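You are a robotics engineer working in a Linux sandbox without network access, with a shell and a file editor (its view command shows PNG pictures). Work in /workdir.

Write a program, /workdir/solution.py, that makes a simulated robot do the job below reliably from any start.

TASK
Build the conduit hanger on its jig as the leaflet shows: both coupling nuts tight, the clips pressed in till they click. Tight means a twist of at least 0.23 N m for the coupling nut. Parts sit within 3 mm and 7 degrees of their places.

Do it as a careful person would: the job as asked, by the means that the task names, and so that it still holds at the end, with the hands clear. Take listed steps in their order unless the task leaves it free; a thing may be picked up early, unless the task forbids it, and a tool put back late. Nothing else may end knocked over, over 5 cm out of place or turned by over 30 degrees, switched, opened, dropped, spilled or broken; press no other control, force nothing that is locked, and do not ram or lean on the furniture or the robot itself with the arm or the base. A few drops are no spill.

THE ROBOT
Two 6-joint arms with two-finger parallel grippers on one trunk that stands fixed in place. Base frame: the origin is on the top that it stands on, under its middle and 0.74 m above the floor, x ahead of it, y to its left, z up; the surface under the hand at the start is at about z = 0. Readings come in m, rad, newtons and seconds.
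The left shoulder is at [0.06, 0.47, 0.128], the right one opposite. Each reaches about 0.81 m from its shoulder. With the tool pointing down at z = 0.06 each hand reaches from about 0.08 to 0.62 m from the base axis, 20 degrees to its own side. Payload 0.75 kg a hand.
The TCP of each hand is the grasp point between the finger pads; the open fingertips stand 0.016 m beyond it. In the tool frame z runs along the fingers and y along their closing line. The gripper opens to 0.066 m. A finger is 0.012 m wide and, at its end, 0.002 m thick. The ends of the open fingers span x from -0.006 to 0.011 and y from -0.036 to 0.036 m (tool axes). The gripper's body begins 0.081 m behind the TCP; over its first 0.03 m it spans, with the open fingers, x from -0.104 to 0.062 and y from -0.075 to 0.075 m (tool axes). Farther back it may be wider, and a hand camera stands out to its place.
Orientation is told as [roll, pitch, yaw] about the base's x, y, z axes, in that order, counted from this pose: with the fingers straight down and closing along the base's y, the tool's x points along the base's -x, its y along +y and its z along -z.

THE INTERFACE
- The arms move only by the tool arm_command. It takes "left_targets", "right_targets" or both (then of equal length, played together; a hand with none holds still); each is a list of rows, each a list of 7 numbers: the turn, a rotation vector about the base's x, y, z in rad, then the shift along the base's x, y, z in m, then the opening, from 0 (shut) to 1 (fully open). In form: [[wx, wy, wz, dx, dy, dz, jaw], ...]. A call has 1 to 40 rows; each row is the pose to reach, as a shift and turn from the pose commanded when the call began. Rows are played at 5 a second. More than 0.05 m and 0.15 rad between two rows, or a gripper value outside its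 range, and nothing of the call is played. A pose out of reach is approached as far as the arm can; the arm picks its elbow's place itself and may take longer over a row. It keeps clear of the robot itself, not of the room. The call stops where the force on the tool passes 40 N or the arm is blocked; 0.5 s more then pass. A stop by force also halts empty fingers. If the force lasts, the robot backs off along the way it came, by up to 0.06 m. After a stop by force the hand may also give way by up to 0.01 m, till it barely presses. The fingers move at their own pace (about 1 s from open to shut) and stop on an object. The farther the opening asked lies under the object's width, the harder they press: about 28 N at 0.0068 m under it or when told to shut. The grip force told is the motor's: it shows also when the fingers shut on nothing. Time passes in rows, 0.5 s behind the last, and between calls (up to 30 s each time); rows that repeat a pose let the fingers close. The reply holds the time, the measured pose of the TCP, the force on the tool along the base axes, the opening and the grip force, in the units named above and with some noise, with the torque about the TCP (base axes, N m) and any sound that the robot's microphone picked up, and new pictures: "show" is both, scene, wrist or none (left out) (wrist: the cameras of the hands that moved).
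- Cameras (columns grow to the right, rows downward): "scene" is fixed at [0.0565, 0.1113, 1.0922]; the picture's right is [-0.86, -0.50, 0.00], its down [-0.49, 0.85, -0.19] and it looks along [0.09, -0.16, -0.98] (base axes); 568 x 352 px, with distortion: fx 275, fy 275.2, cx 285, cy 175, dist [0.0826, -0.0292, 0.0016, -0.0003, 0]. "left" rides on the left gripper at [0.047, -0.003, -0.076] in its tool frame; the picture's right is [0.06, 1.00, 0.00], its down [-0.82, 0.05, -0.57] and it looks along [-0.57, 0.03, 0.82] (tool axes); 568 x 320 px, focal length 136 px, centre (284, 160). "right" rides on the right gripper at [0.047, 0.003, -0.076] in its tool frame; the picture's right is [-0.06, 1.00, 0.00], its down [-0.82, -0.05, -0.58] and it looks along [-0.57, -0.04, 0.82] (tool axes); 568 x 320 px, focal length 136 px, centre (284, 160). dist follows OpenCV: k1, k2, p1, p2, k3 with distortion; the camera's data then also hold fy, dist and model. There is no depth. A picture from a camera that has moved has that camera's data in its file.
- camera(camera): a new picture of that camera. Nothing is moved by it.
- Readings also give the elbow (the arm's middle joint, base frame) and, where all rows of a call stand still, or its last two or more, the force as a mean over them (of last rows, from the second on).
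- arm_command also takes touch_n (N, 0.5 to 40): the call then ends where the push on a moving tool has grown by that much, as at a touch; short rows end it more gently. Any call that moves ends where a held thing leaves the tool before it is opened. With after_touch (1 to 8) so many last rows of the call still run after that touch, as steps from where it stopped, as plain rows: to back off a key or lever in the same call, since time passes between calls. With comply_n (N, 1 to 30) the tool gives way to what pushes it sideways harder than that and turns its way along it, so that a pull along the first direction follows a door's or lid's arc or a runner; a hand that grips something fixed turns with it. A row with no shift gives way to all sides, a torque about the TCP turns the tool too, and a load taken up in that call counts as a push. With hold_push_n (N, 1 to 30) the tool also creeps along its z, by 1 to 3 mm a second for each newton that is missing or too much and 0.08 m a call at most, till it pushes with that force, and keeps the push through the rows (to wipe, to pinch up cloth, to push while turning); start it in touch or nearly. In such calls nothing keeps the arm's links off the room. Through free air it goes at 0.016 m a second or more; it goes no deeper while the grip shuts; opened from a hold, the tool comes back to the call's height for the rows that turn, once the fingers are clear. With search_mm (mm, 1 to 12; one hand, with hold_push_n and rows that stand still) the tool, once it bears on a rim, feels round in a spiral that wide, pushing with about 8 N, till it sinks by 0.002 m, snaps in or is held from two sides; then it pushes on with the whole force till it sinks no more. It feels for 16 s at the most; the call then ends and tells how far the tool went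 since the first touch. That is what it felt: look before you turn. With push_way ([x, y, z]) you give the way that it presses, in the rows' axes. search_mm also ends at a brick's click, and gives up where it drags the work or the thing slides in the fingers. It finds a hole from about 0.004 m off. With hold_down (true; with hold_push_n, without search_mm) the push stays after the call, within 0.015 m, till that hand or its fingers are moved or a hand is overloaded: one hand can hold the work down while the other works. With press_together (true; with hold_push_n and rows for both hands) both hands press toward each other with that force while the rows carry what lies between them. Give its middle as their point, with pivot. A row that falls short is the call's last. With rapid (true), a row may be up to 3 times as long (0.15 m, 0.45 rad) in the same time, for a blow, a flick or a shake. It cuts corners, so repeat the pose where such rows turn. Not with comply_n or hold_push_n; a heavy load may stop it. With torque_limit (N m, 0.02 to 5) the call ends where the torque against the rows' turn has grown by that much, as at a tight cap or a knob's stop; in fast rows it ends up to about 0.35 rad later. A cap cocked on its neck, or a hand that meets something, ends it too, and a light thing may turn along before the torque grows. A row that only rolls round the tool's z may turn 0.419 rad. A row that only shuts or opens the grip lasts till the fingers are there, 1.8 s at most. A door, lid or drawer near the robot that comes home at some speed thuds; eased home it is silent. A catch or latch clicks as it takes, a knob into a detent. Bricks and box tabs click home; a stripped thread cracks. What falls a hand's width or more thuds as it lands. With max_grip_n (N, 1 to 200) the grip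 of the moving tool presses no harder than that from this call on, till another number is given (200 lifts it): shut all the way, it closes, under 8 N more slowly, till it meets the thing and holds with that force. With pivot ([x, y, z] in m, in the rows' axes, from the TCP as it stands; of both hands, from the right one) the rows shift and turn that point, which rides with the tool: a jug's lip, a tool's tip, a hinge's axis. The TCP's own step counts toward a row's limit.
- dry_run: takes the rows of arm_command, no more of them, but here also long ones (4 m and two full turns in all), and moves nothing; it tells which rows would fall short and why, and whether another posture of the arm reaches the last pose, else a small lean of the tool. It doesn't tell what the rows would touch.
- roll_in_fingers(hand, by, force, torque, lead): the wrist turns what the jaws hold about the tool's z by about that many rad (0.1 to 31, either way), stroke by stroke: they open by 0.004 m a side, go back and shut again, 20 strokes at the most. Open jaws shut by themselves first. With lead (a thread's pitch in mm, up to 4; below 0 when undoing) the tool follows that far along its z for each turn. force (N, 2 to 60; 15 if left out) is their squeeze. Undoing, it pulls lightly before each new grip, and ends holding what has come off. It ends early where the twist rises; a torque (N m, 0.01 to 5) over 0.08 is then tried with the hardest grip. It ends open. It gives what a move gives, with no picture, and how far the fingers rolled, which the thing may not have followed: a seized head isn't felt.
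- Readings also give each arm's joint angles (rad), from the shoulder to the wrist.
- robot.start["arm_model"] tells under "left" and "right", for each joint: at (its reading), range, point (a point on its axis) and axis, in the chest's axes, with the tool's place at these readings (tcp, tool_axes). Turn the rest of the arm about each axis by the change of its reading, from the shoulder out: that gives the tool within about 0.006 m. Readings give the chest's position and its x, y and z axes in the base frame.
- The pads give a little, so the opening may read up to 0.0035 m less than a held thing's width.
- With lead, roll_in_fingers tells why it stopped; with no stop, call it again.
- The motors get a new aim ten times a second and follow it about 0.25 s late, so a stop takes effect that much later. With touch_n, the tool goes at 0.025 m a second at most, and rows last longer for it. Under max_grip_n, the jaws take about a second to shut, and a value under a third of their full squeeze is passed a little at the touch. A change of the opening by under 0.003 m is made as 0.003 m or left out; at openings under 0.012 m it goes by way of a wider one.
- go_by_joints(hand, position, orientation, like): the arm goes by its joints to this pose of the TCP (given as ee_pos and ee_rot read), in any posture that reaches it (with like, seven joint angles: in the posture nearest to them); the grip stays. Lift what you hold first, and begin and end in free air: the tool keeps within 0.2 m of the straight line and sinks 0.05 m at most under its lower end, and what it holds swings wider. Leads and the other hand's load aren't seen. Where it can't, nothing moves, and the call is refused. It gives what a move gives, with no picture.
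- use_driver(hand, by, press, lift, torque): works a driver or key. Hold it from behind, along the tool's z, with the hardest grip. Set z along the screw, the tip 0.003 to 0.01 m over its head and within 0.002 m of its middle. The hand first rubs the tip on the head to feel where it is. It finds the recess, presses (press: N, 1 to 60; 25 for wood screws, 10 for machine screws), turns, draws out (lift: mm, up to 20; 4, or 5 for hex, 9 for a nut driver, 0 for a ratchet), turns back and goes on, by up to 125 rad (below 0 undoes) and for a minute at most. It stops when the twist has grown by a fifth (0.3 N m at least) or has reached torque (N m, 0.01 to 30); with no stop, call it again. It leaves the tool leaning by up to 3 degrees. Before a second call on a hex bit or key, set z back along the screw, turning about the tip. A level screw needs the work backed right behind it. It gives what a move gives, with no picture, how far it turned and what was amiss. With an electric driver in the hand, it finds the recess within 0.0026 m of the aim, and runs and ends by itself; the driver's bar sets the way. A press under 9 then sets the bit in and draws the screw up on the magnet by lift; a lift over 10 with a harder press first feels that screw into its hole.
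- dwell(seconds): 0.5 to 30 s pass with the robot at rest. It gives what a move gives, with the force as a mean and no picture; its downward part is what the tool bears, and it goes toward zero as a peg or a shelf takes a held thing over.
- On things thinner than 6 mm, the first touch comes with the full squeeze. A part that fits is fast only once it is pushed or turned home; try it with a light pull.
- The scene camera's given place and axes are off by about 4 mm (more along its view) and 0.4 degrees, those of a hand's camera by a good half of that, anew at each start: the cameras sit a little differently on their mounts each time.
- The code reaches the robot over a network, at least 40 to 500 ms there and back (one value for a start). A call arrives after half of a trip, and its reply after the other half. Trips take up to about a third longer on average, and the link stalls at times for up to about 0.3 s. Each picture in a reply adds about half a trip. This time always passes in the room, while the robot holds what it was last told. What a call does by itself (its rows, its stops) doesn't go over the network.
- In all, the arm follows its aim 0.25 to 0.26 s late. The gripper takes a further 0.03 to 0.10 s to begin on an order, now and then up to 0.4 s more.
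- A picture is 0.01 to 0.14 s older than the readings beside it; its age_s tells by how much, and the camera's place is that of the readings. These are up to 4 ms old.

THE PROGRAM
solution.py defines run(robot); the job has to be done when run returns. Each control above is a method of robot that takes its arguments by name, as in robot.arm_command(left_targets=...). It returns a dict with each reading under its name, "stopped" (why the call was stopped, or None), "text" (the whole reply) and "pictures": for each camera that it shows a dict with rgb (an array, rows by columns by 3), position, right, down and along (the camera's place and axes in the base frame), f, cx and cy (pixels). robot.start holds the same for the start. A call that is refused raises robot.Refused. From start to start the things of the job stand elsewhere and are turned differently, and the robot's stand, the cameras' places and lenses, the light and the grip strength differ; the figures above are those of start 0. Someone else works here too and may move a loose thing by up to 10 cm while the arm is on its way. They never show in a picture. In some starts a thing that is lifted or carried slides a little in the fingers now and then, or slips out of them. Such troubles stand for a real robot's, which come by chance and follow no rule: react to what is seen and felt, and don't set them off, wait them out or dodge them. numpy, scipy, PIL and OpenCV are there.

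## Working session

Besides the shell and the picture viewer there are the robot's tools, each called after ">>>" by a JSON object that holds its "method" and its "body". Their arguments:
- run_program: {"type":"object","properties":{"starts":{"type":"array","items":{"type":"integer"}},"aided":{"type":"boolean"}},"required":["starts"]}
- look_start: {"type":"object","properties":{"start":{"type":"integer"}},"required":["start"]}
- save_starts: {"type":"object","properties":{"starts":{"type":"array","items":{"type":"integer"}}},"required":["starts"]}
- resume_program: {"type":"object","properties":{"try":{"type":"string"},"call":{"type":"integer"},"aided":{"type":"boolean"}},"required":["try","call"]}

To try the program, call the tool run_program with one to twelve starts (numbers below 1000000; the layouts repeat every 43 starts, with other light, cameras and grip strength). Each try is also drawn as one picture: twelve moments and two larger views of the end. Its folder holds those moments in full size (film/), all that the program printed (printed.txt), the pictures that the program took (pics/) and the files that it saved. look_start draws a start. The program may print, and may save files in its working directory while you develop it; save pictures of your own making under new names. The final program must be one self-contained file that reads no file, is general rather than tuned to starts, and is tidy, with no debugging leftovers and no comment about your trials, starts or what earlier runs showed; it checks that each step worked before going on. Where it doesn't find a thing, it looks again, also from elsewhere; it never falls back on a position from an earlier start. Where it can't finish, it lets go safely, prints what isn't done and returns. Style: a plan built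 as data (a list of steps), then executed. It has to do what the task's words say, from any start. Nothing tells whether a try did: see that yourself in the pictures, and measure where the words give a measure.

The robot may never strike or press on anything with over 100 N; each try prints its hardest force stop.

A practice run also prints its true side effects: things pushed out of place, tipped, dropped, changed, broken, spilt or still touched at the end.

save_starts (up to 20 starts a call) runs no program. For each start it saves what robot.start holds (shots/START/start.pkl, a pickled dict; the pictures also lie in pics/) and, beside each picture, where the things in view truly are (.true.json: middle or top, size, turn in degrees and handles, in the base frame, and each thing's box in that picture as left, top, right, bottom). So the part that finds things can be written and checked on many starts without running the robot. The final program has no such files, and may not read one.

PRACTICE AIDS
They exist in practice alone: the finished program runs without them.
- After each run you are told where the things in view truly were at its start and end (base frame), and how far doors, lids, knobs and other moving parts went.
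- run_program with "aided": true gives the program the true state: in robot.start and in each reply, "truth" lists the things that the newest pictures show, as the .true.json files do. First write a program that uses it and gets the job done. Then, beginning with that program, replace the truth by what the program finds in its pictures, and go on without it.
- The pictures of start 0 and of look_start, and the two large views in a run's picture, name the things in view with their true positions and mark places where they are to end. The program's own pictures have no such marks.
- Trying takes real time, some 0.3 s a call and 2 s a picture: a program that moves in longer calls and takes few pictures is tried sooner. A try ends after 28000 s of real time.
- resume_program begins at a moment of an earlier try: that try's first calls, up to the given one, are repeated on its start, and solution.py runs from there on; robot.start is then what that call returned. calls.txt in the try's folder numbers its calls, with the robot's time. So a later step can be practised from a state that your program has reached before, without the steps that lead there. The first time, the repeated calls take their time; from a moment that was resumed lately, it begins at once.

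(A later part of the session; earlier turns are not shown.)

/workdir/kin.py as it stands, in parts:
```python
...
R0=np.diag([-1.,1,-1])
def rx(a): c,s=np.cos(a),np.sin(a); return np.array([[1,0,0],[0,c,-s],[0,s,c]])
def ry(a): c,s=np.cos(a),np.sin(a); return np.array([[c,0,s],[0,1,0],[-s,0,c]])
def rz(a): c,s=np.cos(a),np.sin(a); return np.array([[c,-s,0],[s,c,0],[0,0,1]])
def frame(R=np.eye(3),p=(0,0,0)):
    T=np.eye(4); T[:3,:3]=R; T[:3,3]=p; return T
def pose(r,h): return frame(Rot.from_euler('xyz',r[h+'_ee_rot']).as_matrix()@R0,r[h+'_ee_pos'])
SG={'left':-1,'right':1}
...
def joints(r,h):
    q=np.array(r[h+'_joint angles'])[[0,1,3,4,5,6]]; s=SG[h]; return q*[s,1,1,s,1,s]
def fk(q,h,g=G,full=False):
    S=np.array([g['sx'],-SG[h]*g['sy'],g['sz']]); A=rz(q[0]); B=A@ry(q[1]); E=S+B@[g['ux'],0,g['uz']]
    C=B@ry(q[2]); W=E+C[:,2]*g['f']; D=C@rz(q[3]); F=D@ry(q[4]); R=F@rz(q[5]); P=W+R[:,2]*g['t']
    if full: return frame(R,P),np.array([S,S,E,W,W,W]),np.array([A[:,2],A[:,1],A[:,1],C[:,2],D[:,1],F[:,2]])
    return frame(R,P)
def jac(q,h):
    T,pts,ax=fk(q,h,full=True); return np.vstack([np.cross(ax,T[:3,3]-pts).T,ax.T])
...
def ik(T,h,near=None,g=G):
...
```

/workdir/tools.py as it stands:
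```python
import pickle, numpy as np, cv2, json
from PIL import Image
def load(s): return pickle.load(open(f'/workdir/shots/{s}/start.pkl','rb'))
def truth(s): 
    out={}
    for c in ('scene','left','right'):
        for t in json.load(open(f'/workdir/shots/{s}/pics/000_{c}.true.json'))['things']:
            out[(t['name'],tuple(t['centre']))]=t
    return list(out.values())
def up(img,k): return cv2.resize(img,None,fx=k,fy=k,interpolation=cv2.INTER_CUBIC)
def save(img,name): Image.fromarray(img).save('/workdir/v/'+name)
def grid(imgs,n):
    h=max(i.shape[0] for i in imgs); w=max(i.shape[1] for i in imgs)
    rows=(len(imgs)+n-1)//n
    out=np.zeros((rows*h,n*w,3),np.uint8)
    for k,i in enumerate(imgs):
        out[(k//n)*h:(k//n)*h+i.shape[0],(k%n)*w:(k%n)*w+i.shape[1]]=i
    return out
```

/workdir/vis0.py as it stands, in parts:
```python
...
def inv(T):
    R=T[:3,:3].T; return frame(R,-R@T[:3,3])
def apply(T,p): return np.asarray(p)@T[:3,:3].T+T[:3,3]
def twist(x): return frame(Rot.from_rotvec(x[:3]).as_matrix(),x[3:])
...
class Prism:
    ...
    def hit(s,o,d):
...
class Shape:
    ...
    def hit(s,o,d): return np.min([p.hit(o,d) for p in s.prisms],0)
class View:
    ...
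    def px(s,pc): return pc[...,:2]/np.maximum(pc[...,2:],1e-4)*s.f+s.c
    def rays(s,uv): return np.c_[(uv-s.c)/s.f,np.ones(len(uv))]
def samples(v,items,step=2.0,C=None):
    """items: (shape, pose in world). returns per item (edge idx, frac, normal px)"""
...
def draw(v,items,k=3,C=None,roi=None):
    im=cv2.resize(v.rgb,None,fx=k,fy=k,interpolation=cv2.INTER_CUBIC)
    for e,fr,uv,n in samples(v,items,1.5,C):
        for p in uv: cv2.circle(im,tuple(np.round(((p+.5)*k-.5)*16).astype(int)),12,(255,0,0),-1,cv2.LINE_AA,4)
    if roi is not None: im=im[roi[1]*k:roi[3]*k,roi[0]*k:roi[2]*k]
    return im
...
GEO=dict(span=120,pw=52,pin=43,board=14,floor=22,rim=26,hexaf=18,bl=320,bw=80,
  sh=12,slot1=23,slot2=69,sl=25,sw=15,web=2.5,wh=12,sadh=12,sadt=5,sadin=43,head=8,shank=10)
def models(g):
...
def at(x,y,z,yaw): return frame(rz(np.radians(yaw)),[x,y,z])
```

View /workdir/v/a.png

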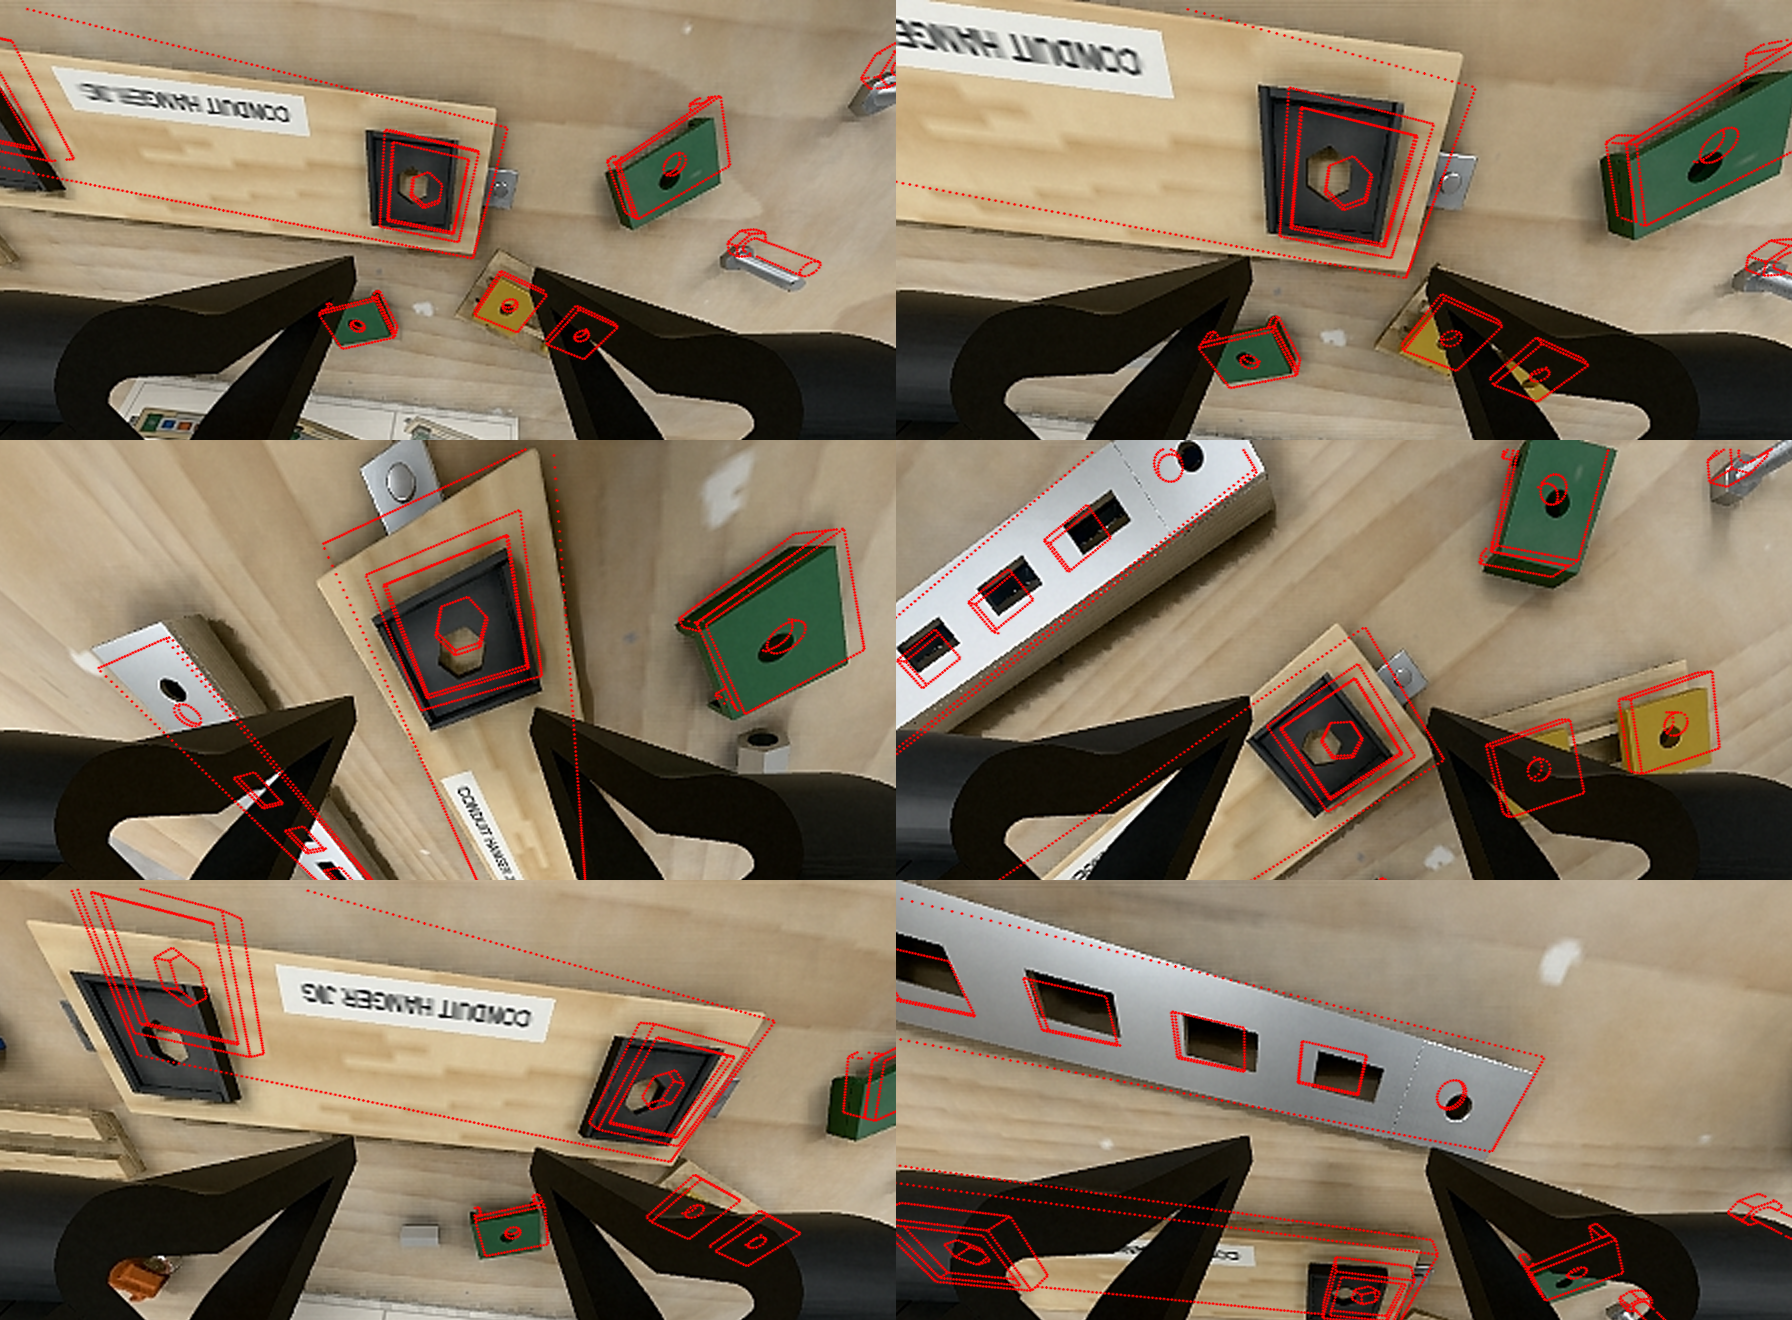

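```bash
cd /workdir; cat >> vis0.py <<'E'
from scipy.spatial import cKDTree
def sig(x): return 1/(1+np.exp(-np.clip(x,-20,20)))
def inks(img,wood):
    l=np.log(img+8)-np.log(wood+8); u=l[...,0]-l[...,1]; v=l[...,2]-l[...,1]; y=l[...,1]
    return dict(green=sig((-u-0.35)/0.06)*sig((0.55-v)/0.08),blue=sig((v-0.6)/0.08)*sig((-u-0.25)/0.08),
      orange=sig((u-0.38)/0.06)*sig((-v-0.05)/0.1),yellow=sig((-v-0.6)/0.08)*sig((0.33-u)/0.05),
      black=sig((-y-0.6)/0.1)*sig((v-u-0.1)/0.05)*sig((u+0.4)/0.05)*sig((0.6-v)/0.05),metal=sig((v-u-0.2)/0.04)*sig((u+0.35)/0.05)*sig((0.55-v)/0.05)*sig((y+1)/0.1))
def woodcol(rgb,free):
    p=rgb[free].astype(float); u=np.log((p[:,0]+8)/(p[:,2]+8)); k=(p[:,1]>80)&(u>0.15)&(u<0.75)
    return np.median(p[k],0)
def look(img,uv,n,offs):
    P=(uv[:,None]+n[:,None]*offs[None,:,None]).astype(np.float32)
    return cv2.remap(img,P[...,0],P[...,1],cv2.INTER_CUBIC,borderMode=cv2.BORDER_REPLICATE)
def measure(v,uv,n,pol,ink,L):
    offs=np.arange(-L-2,L+2.01,0.5); t=np.c_[-n[:,1],n[:,0]]
    prof=sum(look(v.img,uv+t*k,n,offs) for k in(-1,0,1))/3
    g=np.linalg.norm(prof[:,2:]-prof[:,:-2],axis=2); o=offs[1:-1]
    peak=np.zeros_like(g,bool); peak[:,1:-1]=(g[:,1:-1]>=g[:,:-2])&(g[:,1:-1]>g[:,2:]); peak&=abs(o)<=L
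    s=g/(g+25)
    if ink:
        a=look(v.ink[ink],uv,n,np.arange(-L-3,L+3.01,0.5)); step=(a[:,:-6]-a[:,6:])*pol[:,None]
        s=s*np.where(pol[:,None]!=0,np.clip(step,0.02,1),1)
    s=s*peak; k=(s*np.exp(-0.5*(o/(0.7*L))**2)).argmax(1).clip(1,len(o)-2); i=np.arange(len(k))
    a,b,c=g[i,k-1],g[i,k],g[i,k+1]
    d=o[k]+0.25*np.clip((a-c)/np.minimum(a-2*b+c,-1e-6),-1,1)
    return d,s[i,k]*(b>6)
def correspond(v,items,names,L,step=2.0,use=None):
    S=samples(v,items,step); Ci=inv(v.T); out=[]
    alluv=np.vstack([s[2] for s in S]); alln=np.vstack([s[3] for s in S]); tree=cKDTree(alluv)
    for j,((sh,T),ink,(e,fr,uv,n)) in enumerate(zip(items,names,S)):
        if len(e)<6 or (use is not None and j not in use): out.append(None); continue
        B=inv(Ci@T); h=[np.isfinite(sh.hit(B[:3,3],v.rays(uv+n*k)@B[:3,:3].T)) for k in(-0.8,0.8)]
        pol=h[0]*1.-h[1]
        ok=v.free[uv[:,1].round().astype(int),uv[:,0].round().astype(int)]
        dd,ii=tree.query(uv,10,distance_upper_bound=3.2); ii=ii.clip(0,len(alluv)-1)
        off=abs(((alluv[ii]-uv[:,None])*n[:,None]).sum(2))
        crowd=(np.isfinite(dd)&(off>0.5)&(off<2.2)&(abs((alln[ii]*n[:,None]).sum(2))>0.9)).any(1)
        d,w=measure(v,uv,n,pol,ink,L)
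        w=w*ok*np.where(pol!=0,np.where(crowd,0.4,1),np.where(crowd,0,0.6 if L<3 else 0))
        k=w>0.03
        out.append((e[k],fr[k],n[k],((uv+n*d[:,None])*n).sum(1)[k],w[k]))
    return out
def finger_free(ims):
    m=np.percentile(np.array([i.max(2) for i in ims]),85,axis=0)<95
    m[:110]=0
    return cv2.dilate(m.astype(np.uint8),np.ones((7,7)))==0
def prep(v,free):
    v.free=free; f=free.copy(); f[170:]=0; v.wood=woodcol(v.rgb,f); v.ink={k:a.astype(np.float32) for k,a in inks(cv2.GaussianBlur(v.img,(0,0),0.6),v.wood).items()}; return v
E
cat > ba.py <<'E'
from vis0 import *
from tools import *
from scipy.optimize import least_squares
import scipy.sparse as sp
INK=dict(jig='black',board=None,strut='metal',washer='yellow',saddle='green',bolt='metal',nut='metal',small='blue',large='orange')
def bundle(views,objs,geo,free_geo,sched,models=models,sig_obj=None,verbose=True,camsig=(0.06,0.01)):
    """objs: list of [name,T0,sigma6]"""
    nv,no=len(views),len(objs); xs=np.zeros((nv,6)); xo=np.zeros((no,6)); g=dict(geo); g0=dict(geo)
    for i,v in enumerate(views): D=inv(v.told)@v.T; xs[i]=np.r_[Rot.from_matrix(D[:3,:3]).as_rotvec(),D[:3,3]]
    def objT(j,x): T=objs[j][1].copy(); T[:3,:3]=Rot.from_rotvec(x[:3]).as_matrix()@T[:3,:3]; T[:3,3]+=x[3:]; return T
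    for L,fg in sched:
        m=models(g); items=[(m[o[0]],objT(j,xo[j])) for j,o in enumerate(objs)]
        C=[correspond(v,items,[INK[o[0]] for o in objs],L) for v in views]
        keys=free_geo if fg else []
        def res(m,i,j,x,y):
            e,fr,n,tg,w=C[i][j]; sh=m[objs[j][0]]; X=sh.p[e]+(sh.q[e]-sh.p[e])*fr[:,None]
            return (views[i].px(apply(inv(views[i].told@twist(x))@objT(j,y),X))*n).sum(1)-tg
        for it in range(3):
            m=models(g); mg=[models({**g,k:g[k]+0.01}) for k in keys]
            N=6*nv+6*no+len(keys); H=np.zeros((N,N)); b=np.zeros(N); allr=[]
            for i in range(nv):
                for j in range(no):
                    if C[i][j] is None or len(C[i][j][0])<3: continue
                    r=res(m,i,j,xs[i],xo[j]); E=np.eye(6)*1e-6
                    J=np.array([(res(m,i,j,xs[i]+d,xo[j])-r)/1e-6 for d in E]+[(res(m,i,j,xs[i],xo[j]+d)-r)/1e-6 for d in E]+[(res(q,i,j,xs[i],xo[j])-r)/0.01 for q in mg]).T
                    w=C[i][j][4]/(1+(r/(0.25*L))**2)/0.5**2/(0.25*L)**2*0.1; ix=np.r_[6*i:6*i+6,6*nv+6*j:6*nv+6*j+6,6*nv+6*no:N]
                    H[np.ix_(ix,ix)]+=J.T@(J*w[:,None]); b[ix]+=J.T@(w*r); allr.append(r)
            s=np.r_[np.tile([camsig[0]]*3+[camsig[1]]*3,nv),np.concatenate([o[2] for o in objs]),[3]*len(keys)]
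            x=np.r_[xs.ravel(),xo.ravel(),[g[k]-g0[k] for k in keys]]
            H+=np.diag(1/s**2); b+=x/s**2; x=x-np.linalg.solve(H,b)
            xs=x[:6*nv].reshape(-1,6); xo=x[6*nv:6*nv+6*no].reshape(-1,6)
            for k,d in zip(keys,x[6*nv+6*no:]): g[k]=g0[k]+d
        for i,v in enumerate(views): v.T=v.told@twist(xs[i])
        if verbose: print(L,'med',np.median(abs(np.concatenate(allr))).round(3),len(np.concatenate(allr)))
    cov=np.sqrt(np.diag(np.linalg.inv(H)))
    for i,v in enumerate(views): v.sd=cov[6*i:6*i+6]
    if verbose: print({k:(round(float(g[k]),2),round(float(c),2)) for k,c in zip(keys,cov[6*nv+6*no:])})
    return g,[objT(j,xo[j]) for j in range(no)]
FLAT=np.array([1e-5,1e-5,0.01,0.0004,0.0004,1e-6]); LOOSE=np.array([1e-5,1e-5,0.2,0.02,0.02,1e-6])
E
cat > t1.py <<'E'
from ba import *
np.set_printoptions(suppress=True,linewidth=200,precision=2)
L=pickle.load(open('runs/007_start0/log.pkl','rb'))
ids=list(range(8,22))
free=finger_free([r['pictures']['left']['rgb'] for h,t,T,r in L[8:38] if 'left' in r['pictures']])
views=[prep(View(L[i][3]['pictures']['left']),free) for i in ids]
J=at(0.28,0.058,0,-92.5)
objs=[['jig',J,LOOSE],['strut',at(.131,.088,0,-98),FLAT],['washer',at(.391,.319,.014,-112),FLAT],['washer',at(.364,.252,.014,-112),FLAT],['saddle',at(.262,.332,0,40),FLAT],['saddle',at(.396,.126,0,-161),FLAT],['bolt',at(.309,.42,0,68),FLAT],['bolt',at(.211,.431,0,157),FLAT]]
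g,Ts=bundle(views,objs,{**GEO,'pw':54,'pin':44},[k for k in GEO if k not in('bl','bw')],[(12,0),(12,0),(8,0),(8,0),(5,0),(5,1),(3,1),(2,1),(2,1),(1.5,1),(1.5,1)])
for o,T in zip(objs,Ts): print(o[0],T[:3,3]*1e3,np.degrees(np.arctan2(T[1,0],T[0,0])))
for i,v in zip(ids,views):
    r=L[i][3]; P=pose(r,'left'); D=v.T@inv(v.told)
    print(i,joints(r,'left'),'rot',np.degrees(Rot.from_matrix(D[:3,:3]).as_rotvec()),'tcp',((D@P)[:3,3]-P[:3,3])*1e3,'tool',np.degrees(P[:3,:3].T@Rot.from_matrix(D[:3,:3]).as_rotvec()))
m=models(g); items=[(m[o[0]],T) for o,T in zip(objs,Ts)]
ims=[draw(views[i-8],items,3,roi=(130,0,430,150)) for i in(9,13,11,14,19,17)]
save(grid(ims,2),'a.png')
pickle.dump((g,Ts,views),open('ba0.pkl','wb'))
E
time python t1.py
```

```text
12 med 0.831 6482
12 med 0.676 7451
8 med 0.586 7341
8 med 0.571 7360
5 med 0.472 7189
5 med 0.142 7137
3 med 0.112 8142
2 med 0.126 11281
2 med 0.116 11256
1.5 med 0.109 11097
1.5 med 0.113 11485
{'span': (125.14, 0.07), 'pw': (51.03, 0.06), 'pin': (45.54, 0.08), 'board': (24.39, 0.14), 'floor': (24.43, 0.13), 'rim': (27.87, 0.12), 'hexaf': (17.88, 0.05), 'sh': (11.46, 0.08), 'slot1': (25.05, 0.05), 'slot2': (75.09, 0.06), 'sl': (26.84, 0.06), 'sw': (13.69, 0.03), 'web': (0.04, 0.04), 'wh': (11.35, 0.14), 'sadh': (11.37, 0.14), 'sadt': (5.41, 0.06), 'sadin': (42.88, 0.22), 'head': (6.43, 0.19), 'shank': (9.97, 0.11)}
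jig [279.65  49.58   0.  ] -90.03619112985852
strut [130.5   87.51  -0.  ] -98.22045282763808
washer [391.6  319.23  14.  ] -112.0258461458835
washer [364.13 252.26  14.  ] -112.25970919337288
saddle [262.11 331.71  -0.  ] 39.61119513367962
saddle [395.93 125.89  -0.  ] -161.38136543369072
bolt [308.76 420.24   0.  ] 67.9553516272927
bolt [210.99 431.19   0.  ] 157.0275447248689
8 [-0.84  0.05  1.85 -0.    1.22 -0.84] rot [-0.67  0.86  2.3 ] tcp [-1.07  0.47  2.3 ] tool [ 0.66  0.83 -2.31]
9 [-0.84  0.18  1.88 -0.    1.07 -0.84] rot [-0.6   0.78  2.43] tcp [-0.71  0.22  1.97] tool [ 0.58  0.75 -2.44]
10 [-0.9   0.22  1.84 -0.01  1.09  0.14] rot [-0.39  0.59  2.43] tcp [0.26 0.03 1.73] tool [ 0.71 -0.06 -2.43]
11 [-0.96  0.21  1.88 -0.02  1.09  1.13] rot [-0.29  0.38  2.44] tcp [ 0.65 -1.49  1.72] tool [ 0.18 -0.55 -2.42]
12 [-0.83  0.15  1.96  0.01  1.05 -1.62] rot [-0.78  0.51  2.43] tcp [-1.59 -0.73  1.58] tool [ 0.16  0.95 -2.42]
13 [-1.05  0.11  2.12  0.68  0.77 -1.51] rot [-1.43  0.68  2.53] tcp [-0.72  1.6   0.51] tool [-0.    0.72 -2.9 ]
14 [-0.88  0.4   1.62 -0.05  1.55 -0.09] rot [0.09 0.08 2.21] tcp [-0.05  0.09  1.61] tool [ 0.92  0.11 -2.01]
15 [-1.02  0.42  1.4  -0.    1.31 -1.02] rot [-0.52  0.97  2.23] tcp [-1.68  0.5   1.85] tool [ 0.52  0.96 -2.24]
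16 [-1.09  0.5   1.27 -0.01  1.37 -0.04] rot [-0.26  0.86  2.2 ] tcp [-0.46  0.5   1.92] tool [ 0.88  0.18 -2.2 ]
17 [-1.23  0.06  2.08  0.01  1.02 -1.24] rot [-0.39  0.9   2.49] tcp [-2.02  0.2   1.9 ] tool [ 0.38  0.95 -2.47]
18 [-1.28  0.09  2.02 -0.01  1.03 -0.24] rot [-0.05  0.9   2.47] tcp [-0.68 -0.01  1.96] tool [ 0.8   0.38 -2.48]
19 [-1.17 -0.12  2.4  -0.62  0.52  1.07] rot [-0.53  1.01  2.02] tcp [ 0.39 -1.63  1.52] tool [-0.2  -0.76 -2.18]
20 [-1.34  0.    2.13 -0.11  0.95  1.17] rot [ 0.13 -0.03  2.57] tcp [-1.28 -2.36  1.36] tool [-0.18  0.14 -2.56]
21 [-1.34  0.01  2.13 -0.1   0.95  1.11] rot [ 0.36 -0.06  2.35] tcp [-1.09 -1.89  1.43] tool [-0.01  0.32 -2.35]
real	0m36.177s
user	0m31.355s
sys	0m5.006s
```

View /workdir/v/a.png

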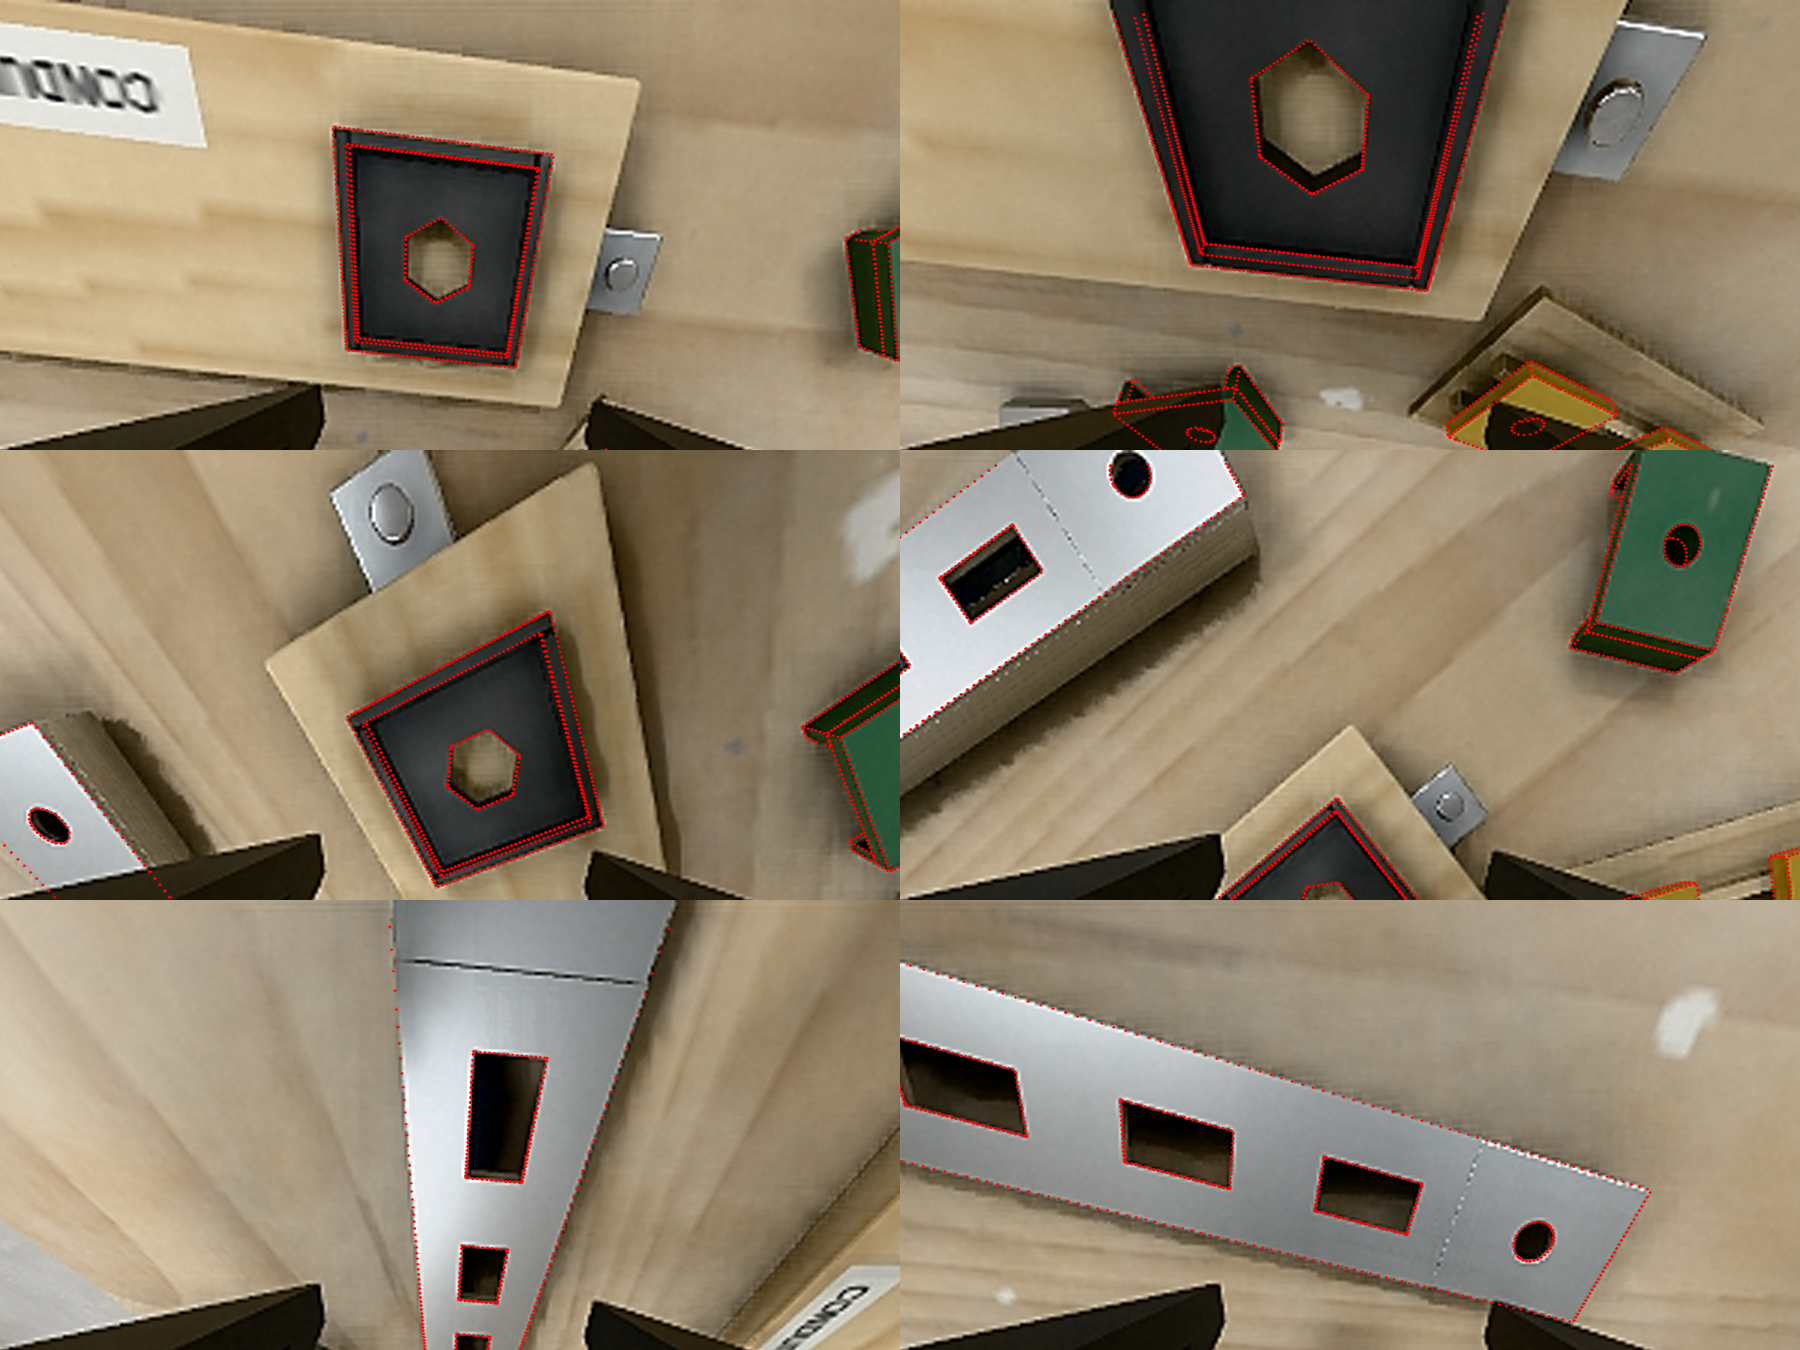

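```bash
cd /workdir
cat > arm0.py <<'E'
import pickle
def tool(p,yaw=0,pitch=0,roll=0): return frame(rz(np.radians(yaw))@ry(np.radians(pitch))@rx(np.radians(roll))@R0,p)
LO=np.array([-2.9,-1.7,0.55,-2.9,0.3,-2.85]); HI=np.array([2.9,1.15,3.0,2.9,2.1,2.85])
def dpose(A,B): return np.r_[A[:3,3]-B[:3,3],Rot.from_matrix(A[:3,:3]@B[:3,:3].T).as_rotvec()]
class Arm:
    def __init__(s,robot,h,log):
        s.robot=robot; s.h=h; s.log=log; s.take(robot.start); s.aim=s.read.copy(); s.jaw=1.; s.db=np.array([2.5,16,9,3,5,3])*1e-3
    def take(s,r):
        s.r=r; s.read=pose(r,s.h); q=joints(r,s.h); J=jac(q,s.h); W=np.array([1e4]*3+[1.5e3]*3)[:,None]
        s.q=q+np.linalg.lstsq(np.vstack([J*W,np.eye(6)*1.5e3]),np.r_[dpose(s.read,fk(q,s.h))*W[:,0],np.zeros(6)],rcond=None)[0]
    def play(s,Ts,tag='',**k):
        while Ts:
            part,Ts=Ts[:40],Ts[40:]
            rows=[list(np.roll(dpose(T,s.aim),3))+[s.jaw] for T in part]
            r=s.robot.arm_command(**{s.h+'_targets':rows},**({} if Ts else k)); s.aim=part[-1]; s.take(r)
            if r['stopped'] or 'out of reach' in r['text']:
                s.aim=s.read.copy(); print(tag,r['stopped'],[l for l in r['text'].split('\n') if 'reach' in l]); s.log.append((s.h,'bad',s.aim,r)); return False
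            s.log.append((s.h,tag,s.aim,r))
        return True
    def ok(s,T):
        q=ik(T,s.h); return q is not None and (q>LO).all() and (q<HI).all()
    def path(s,q1):
        q0=ik(s.aim,s.h); Ts=[fk(q0+(q1-q0)*t,s.h) for t in np.linspace(0,1,41)]
        d=np.array([dpose(a,b) for a,b in zip(Ts,Ts[1:])]); n=int(40*max(np.linalg.norm(d[:,:3],axis=1).max()/0.042,np.linalg.norm(d[:,3:],axis=1).max()/0.14))+1
        return [fk(q0+(q1-q0)*k/n,s.h) for k in range(1,n+1)]
    def go(s,T,**k):
        Ts=s.path(ik(T,s.h)); return s.play(Ts+[Ts[-1]],**k)
    def fine(s,T,tag='',**k):
        dq=np.linalg.solve(jac(s.q,s.h),dpose(T,s.read)); qc=ik(s.aim,s.h); d=qc-s.q
        lead=np.where(abs(dq)>0.0004,np.sign(dq)*s.db,d*0.7)
        Ts=s.path(s.q+dq+lead); return s.play(Ts+[Ts[-1]],tag=tag,**k)
E
cat > exp.py <<'E'
def run(robot):
    log=[]; A={h:Arm(robot,h,log) for h in SG}; rng=np.random.default_rng(1)
    tr=robot.start['truth']; things=lambda n:[t for t in tr if n in t['name']]
    A['right'].go(tool([0.25,-0.45,0.22]))
    for h in('left','right'):
        a=A[h]; sg=-SG[h]
        tg=[t['centre'] for t in tr if any(k in t['name'] for k in('washer','strut','conduit clip')) and 'holder' not in t['name'] and sg*t['centre'][1]>-0.05]+[[0.28,sg*0.12,0],[0.28,sg*0.03,0]]*2
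        n=0
        for it in range(2000):
            c=np.array(tg[rng.integers(len(tg))]); yaw=rng.uniform(-180,180); pitch=rng.choice([0,0,0,-40,40,-20])
            T=tool([c[0],c[1],0.13],yaw,pitch); T[:3,3]+=rz(np.radians(yaw))@[{0:0.02,-40:0.0,-20:0.0,40:0.07}[pitch],0,0]
            pts=np.array([T[:3,:3]@p+T[:3,3] for p in([0,0,0],[-.11,0,-.12],[0,.08,-.09],[0,-.08,-.09],[0,0,-.22])])
            if not a.ok(T) or pts[:,0].max()>0.5 or np.hypot(pts[:,0],pts[:,1]).min()<0.12 or np.hypot(pts[:,0]-.06,pts[:,1]-sg*.47).min()<0.15: continue
            Ts=a.path(ik(T,h))
            if len(Ts)>16 or min(t[2,3] for t in Ts)<0.1 or max((t[:3,:3]@[-.11,0,-.12]+t[:3,3])[0] for t in Ts)>0.5: continue
            a.go(T,tag='cal',show='wrist'); n+=1
            if n>=22: break
        T=tool([0.29,sg*0.12,0.09]); a.go(tool([0.29,sg*0.12,0.14])); a.go(T)
        for k in range(6):
            T[:3,3]+=rng.normal(size=3)*[0.002,0.002,0.002]; errs=[]
            for j in range(4):
                a.fine(T.copy(),tag='fine',show='wrist' if j==3 else 'none'); errs.append(dpose(a.read,T)*1e3)
            print(h,' | '.join(' '.join('%.1f'%x for x in e[:3]) for e in errs),errs[-1][3:].round(1))
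        a.go(tool([0.29,sg*0.12,0.14]))
        if h=='left': a.go(tool([0.25,0.45,0.22]))
    for t in things('conduit clip')+things('nut')[:1]:
        c=t['centre']
        if t['tilt']!=90 or not a.ok(tool([c[0],c[1],0.06])) or np.hypot(c[0],c[1])<0.2 or np.hypot(c[0]-.06,c[1]+.47)<0.22 or c[0]>0.4: continue
        a.go(tool([c[0],c[1],0.12]))
        for yaw,pitch in((0,0),(0,-40),(60,-40),(-60,-40),(110,-40),(110,0)):
            T=tool([c[0],c[1],0.062],yaw,pitch); T[:3,3]+=rz(np.radians(yaw))@[0.045,0,0]
            if a.ok(T) and abs(c[1])>0.2: a.go(T,tag=t['name'],show='wrist')
        a.go(tool([c[0],c[1],0.12]))
    pickle.dump((log,robot.start),open('log.pkl','wb'))
E
cat kin.py arm0.py exp.py > solution.py
```

```text
(no output)
```

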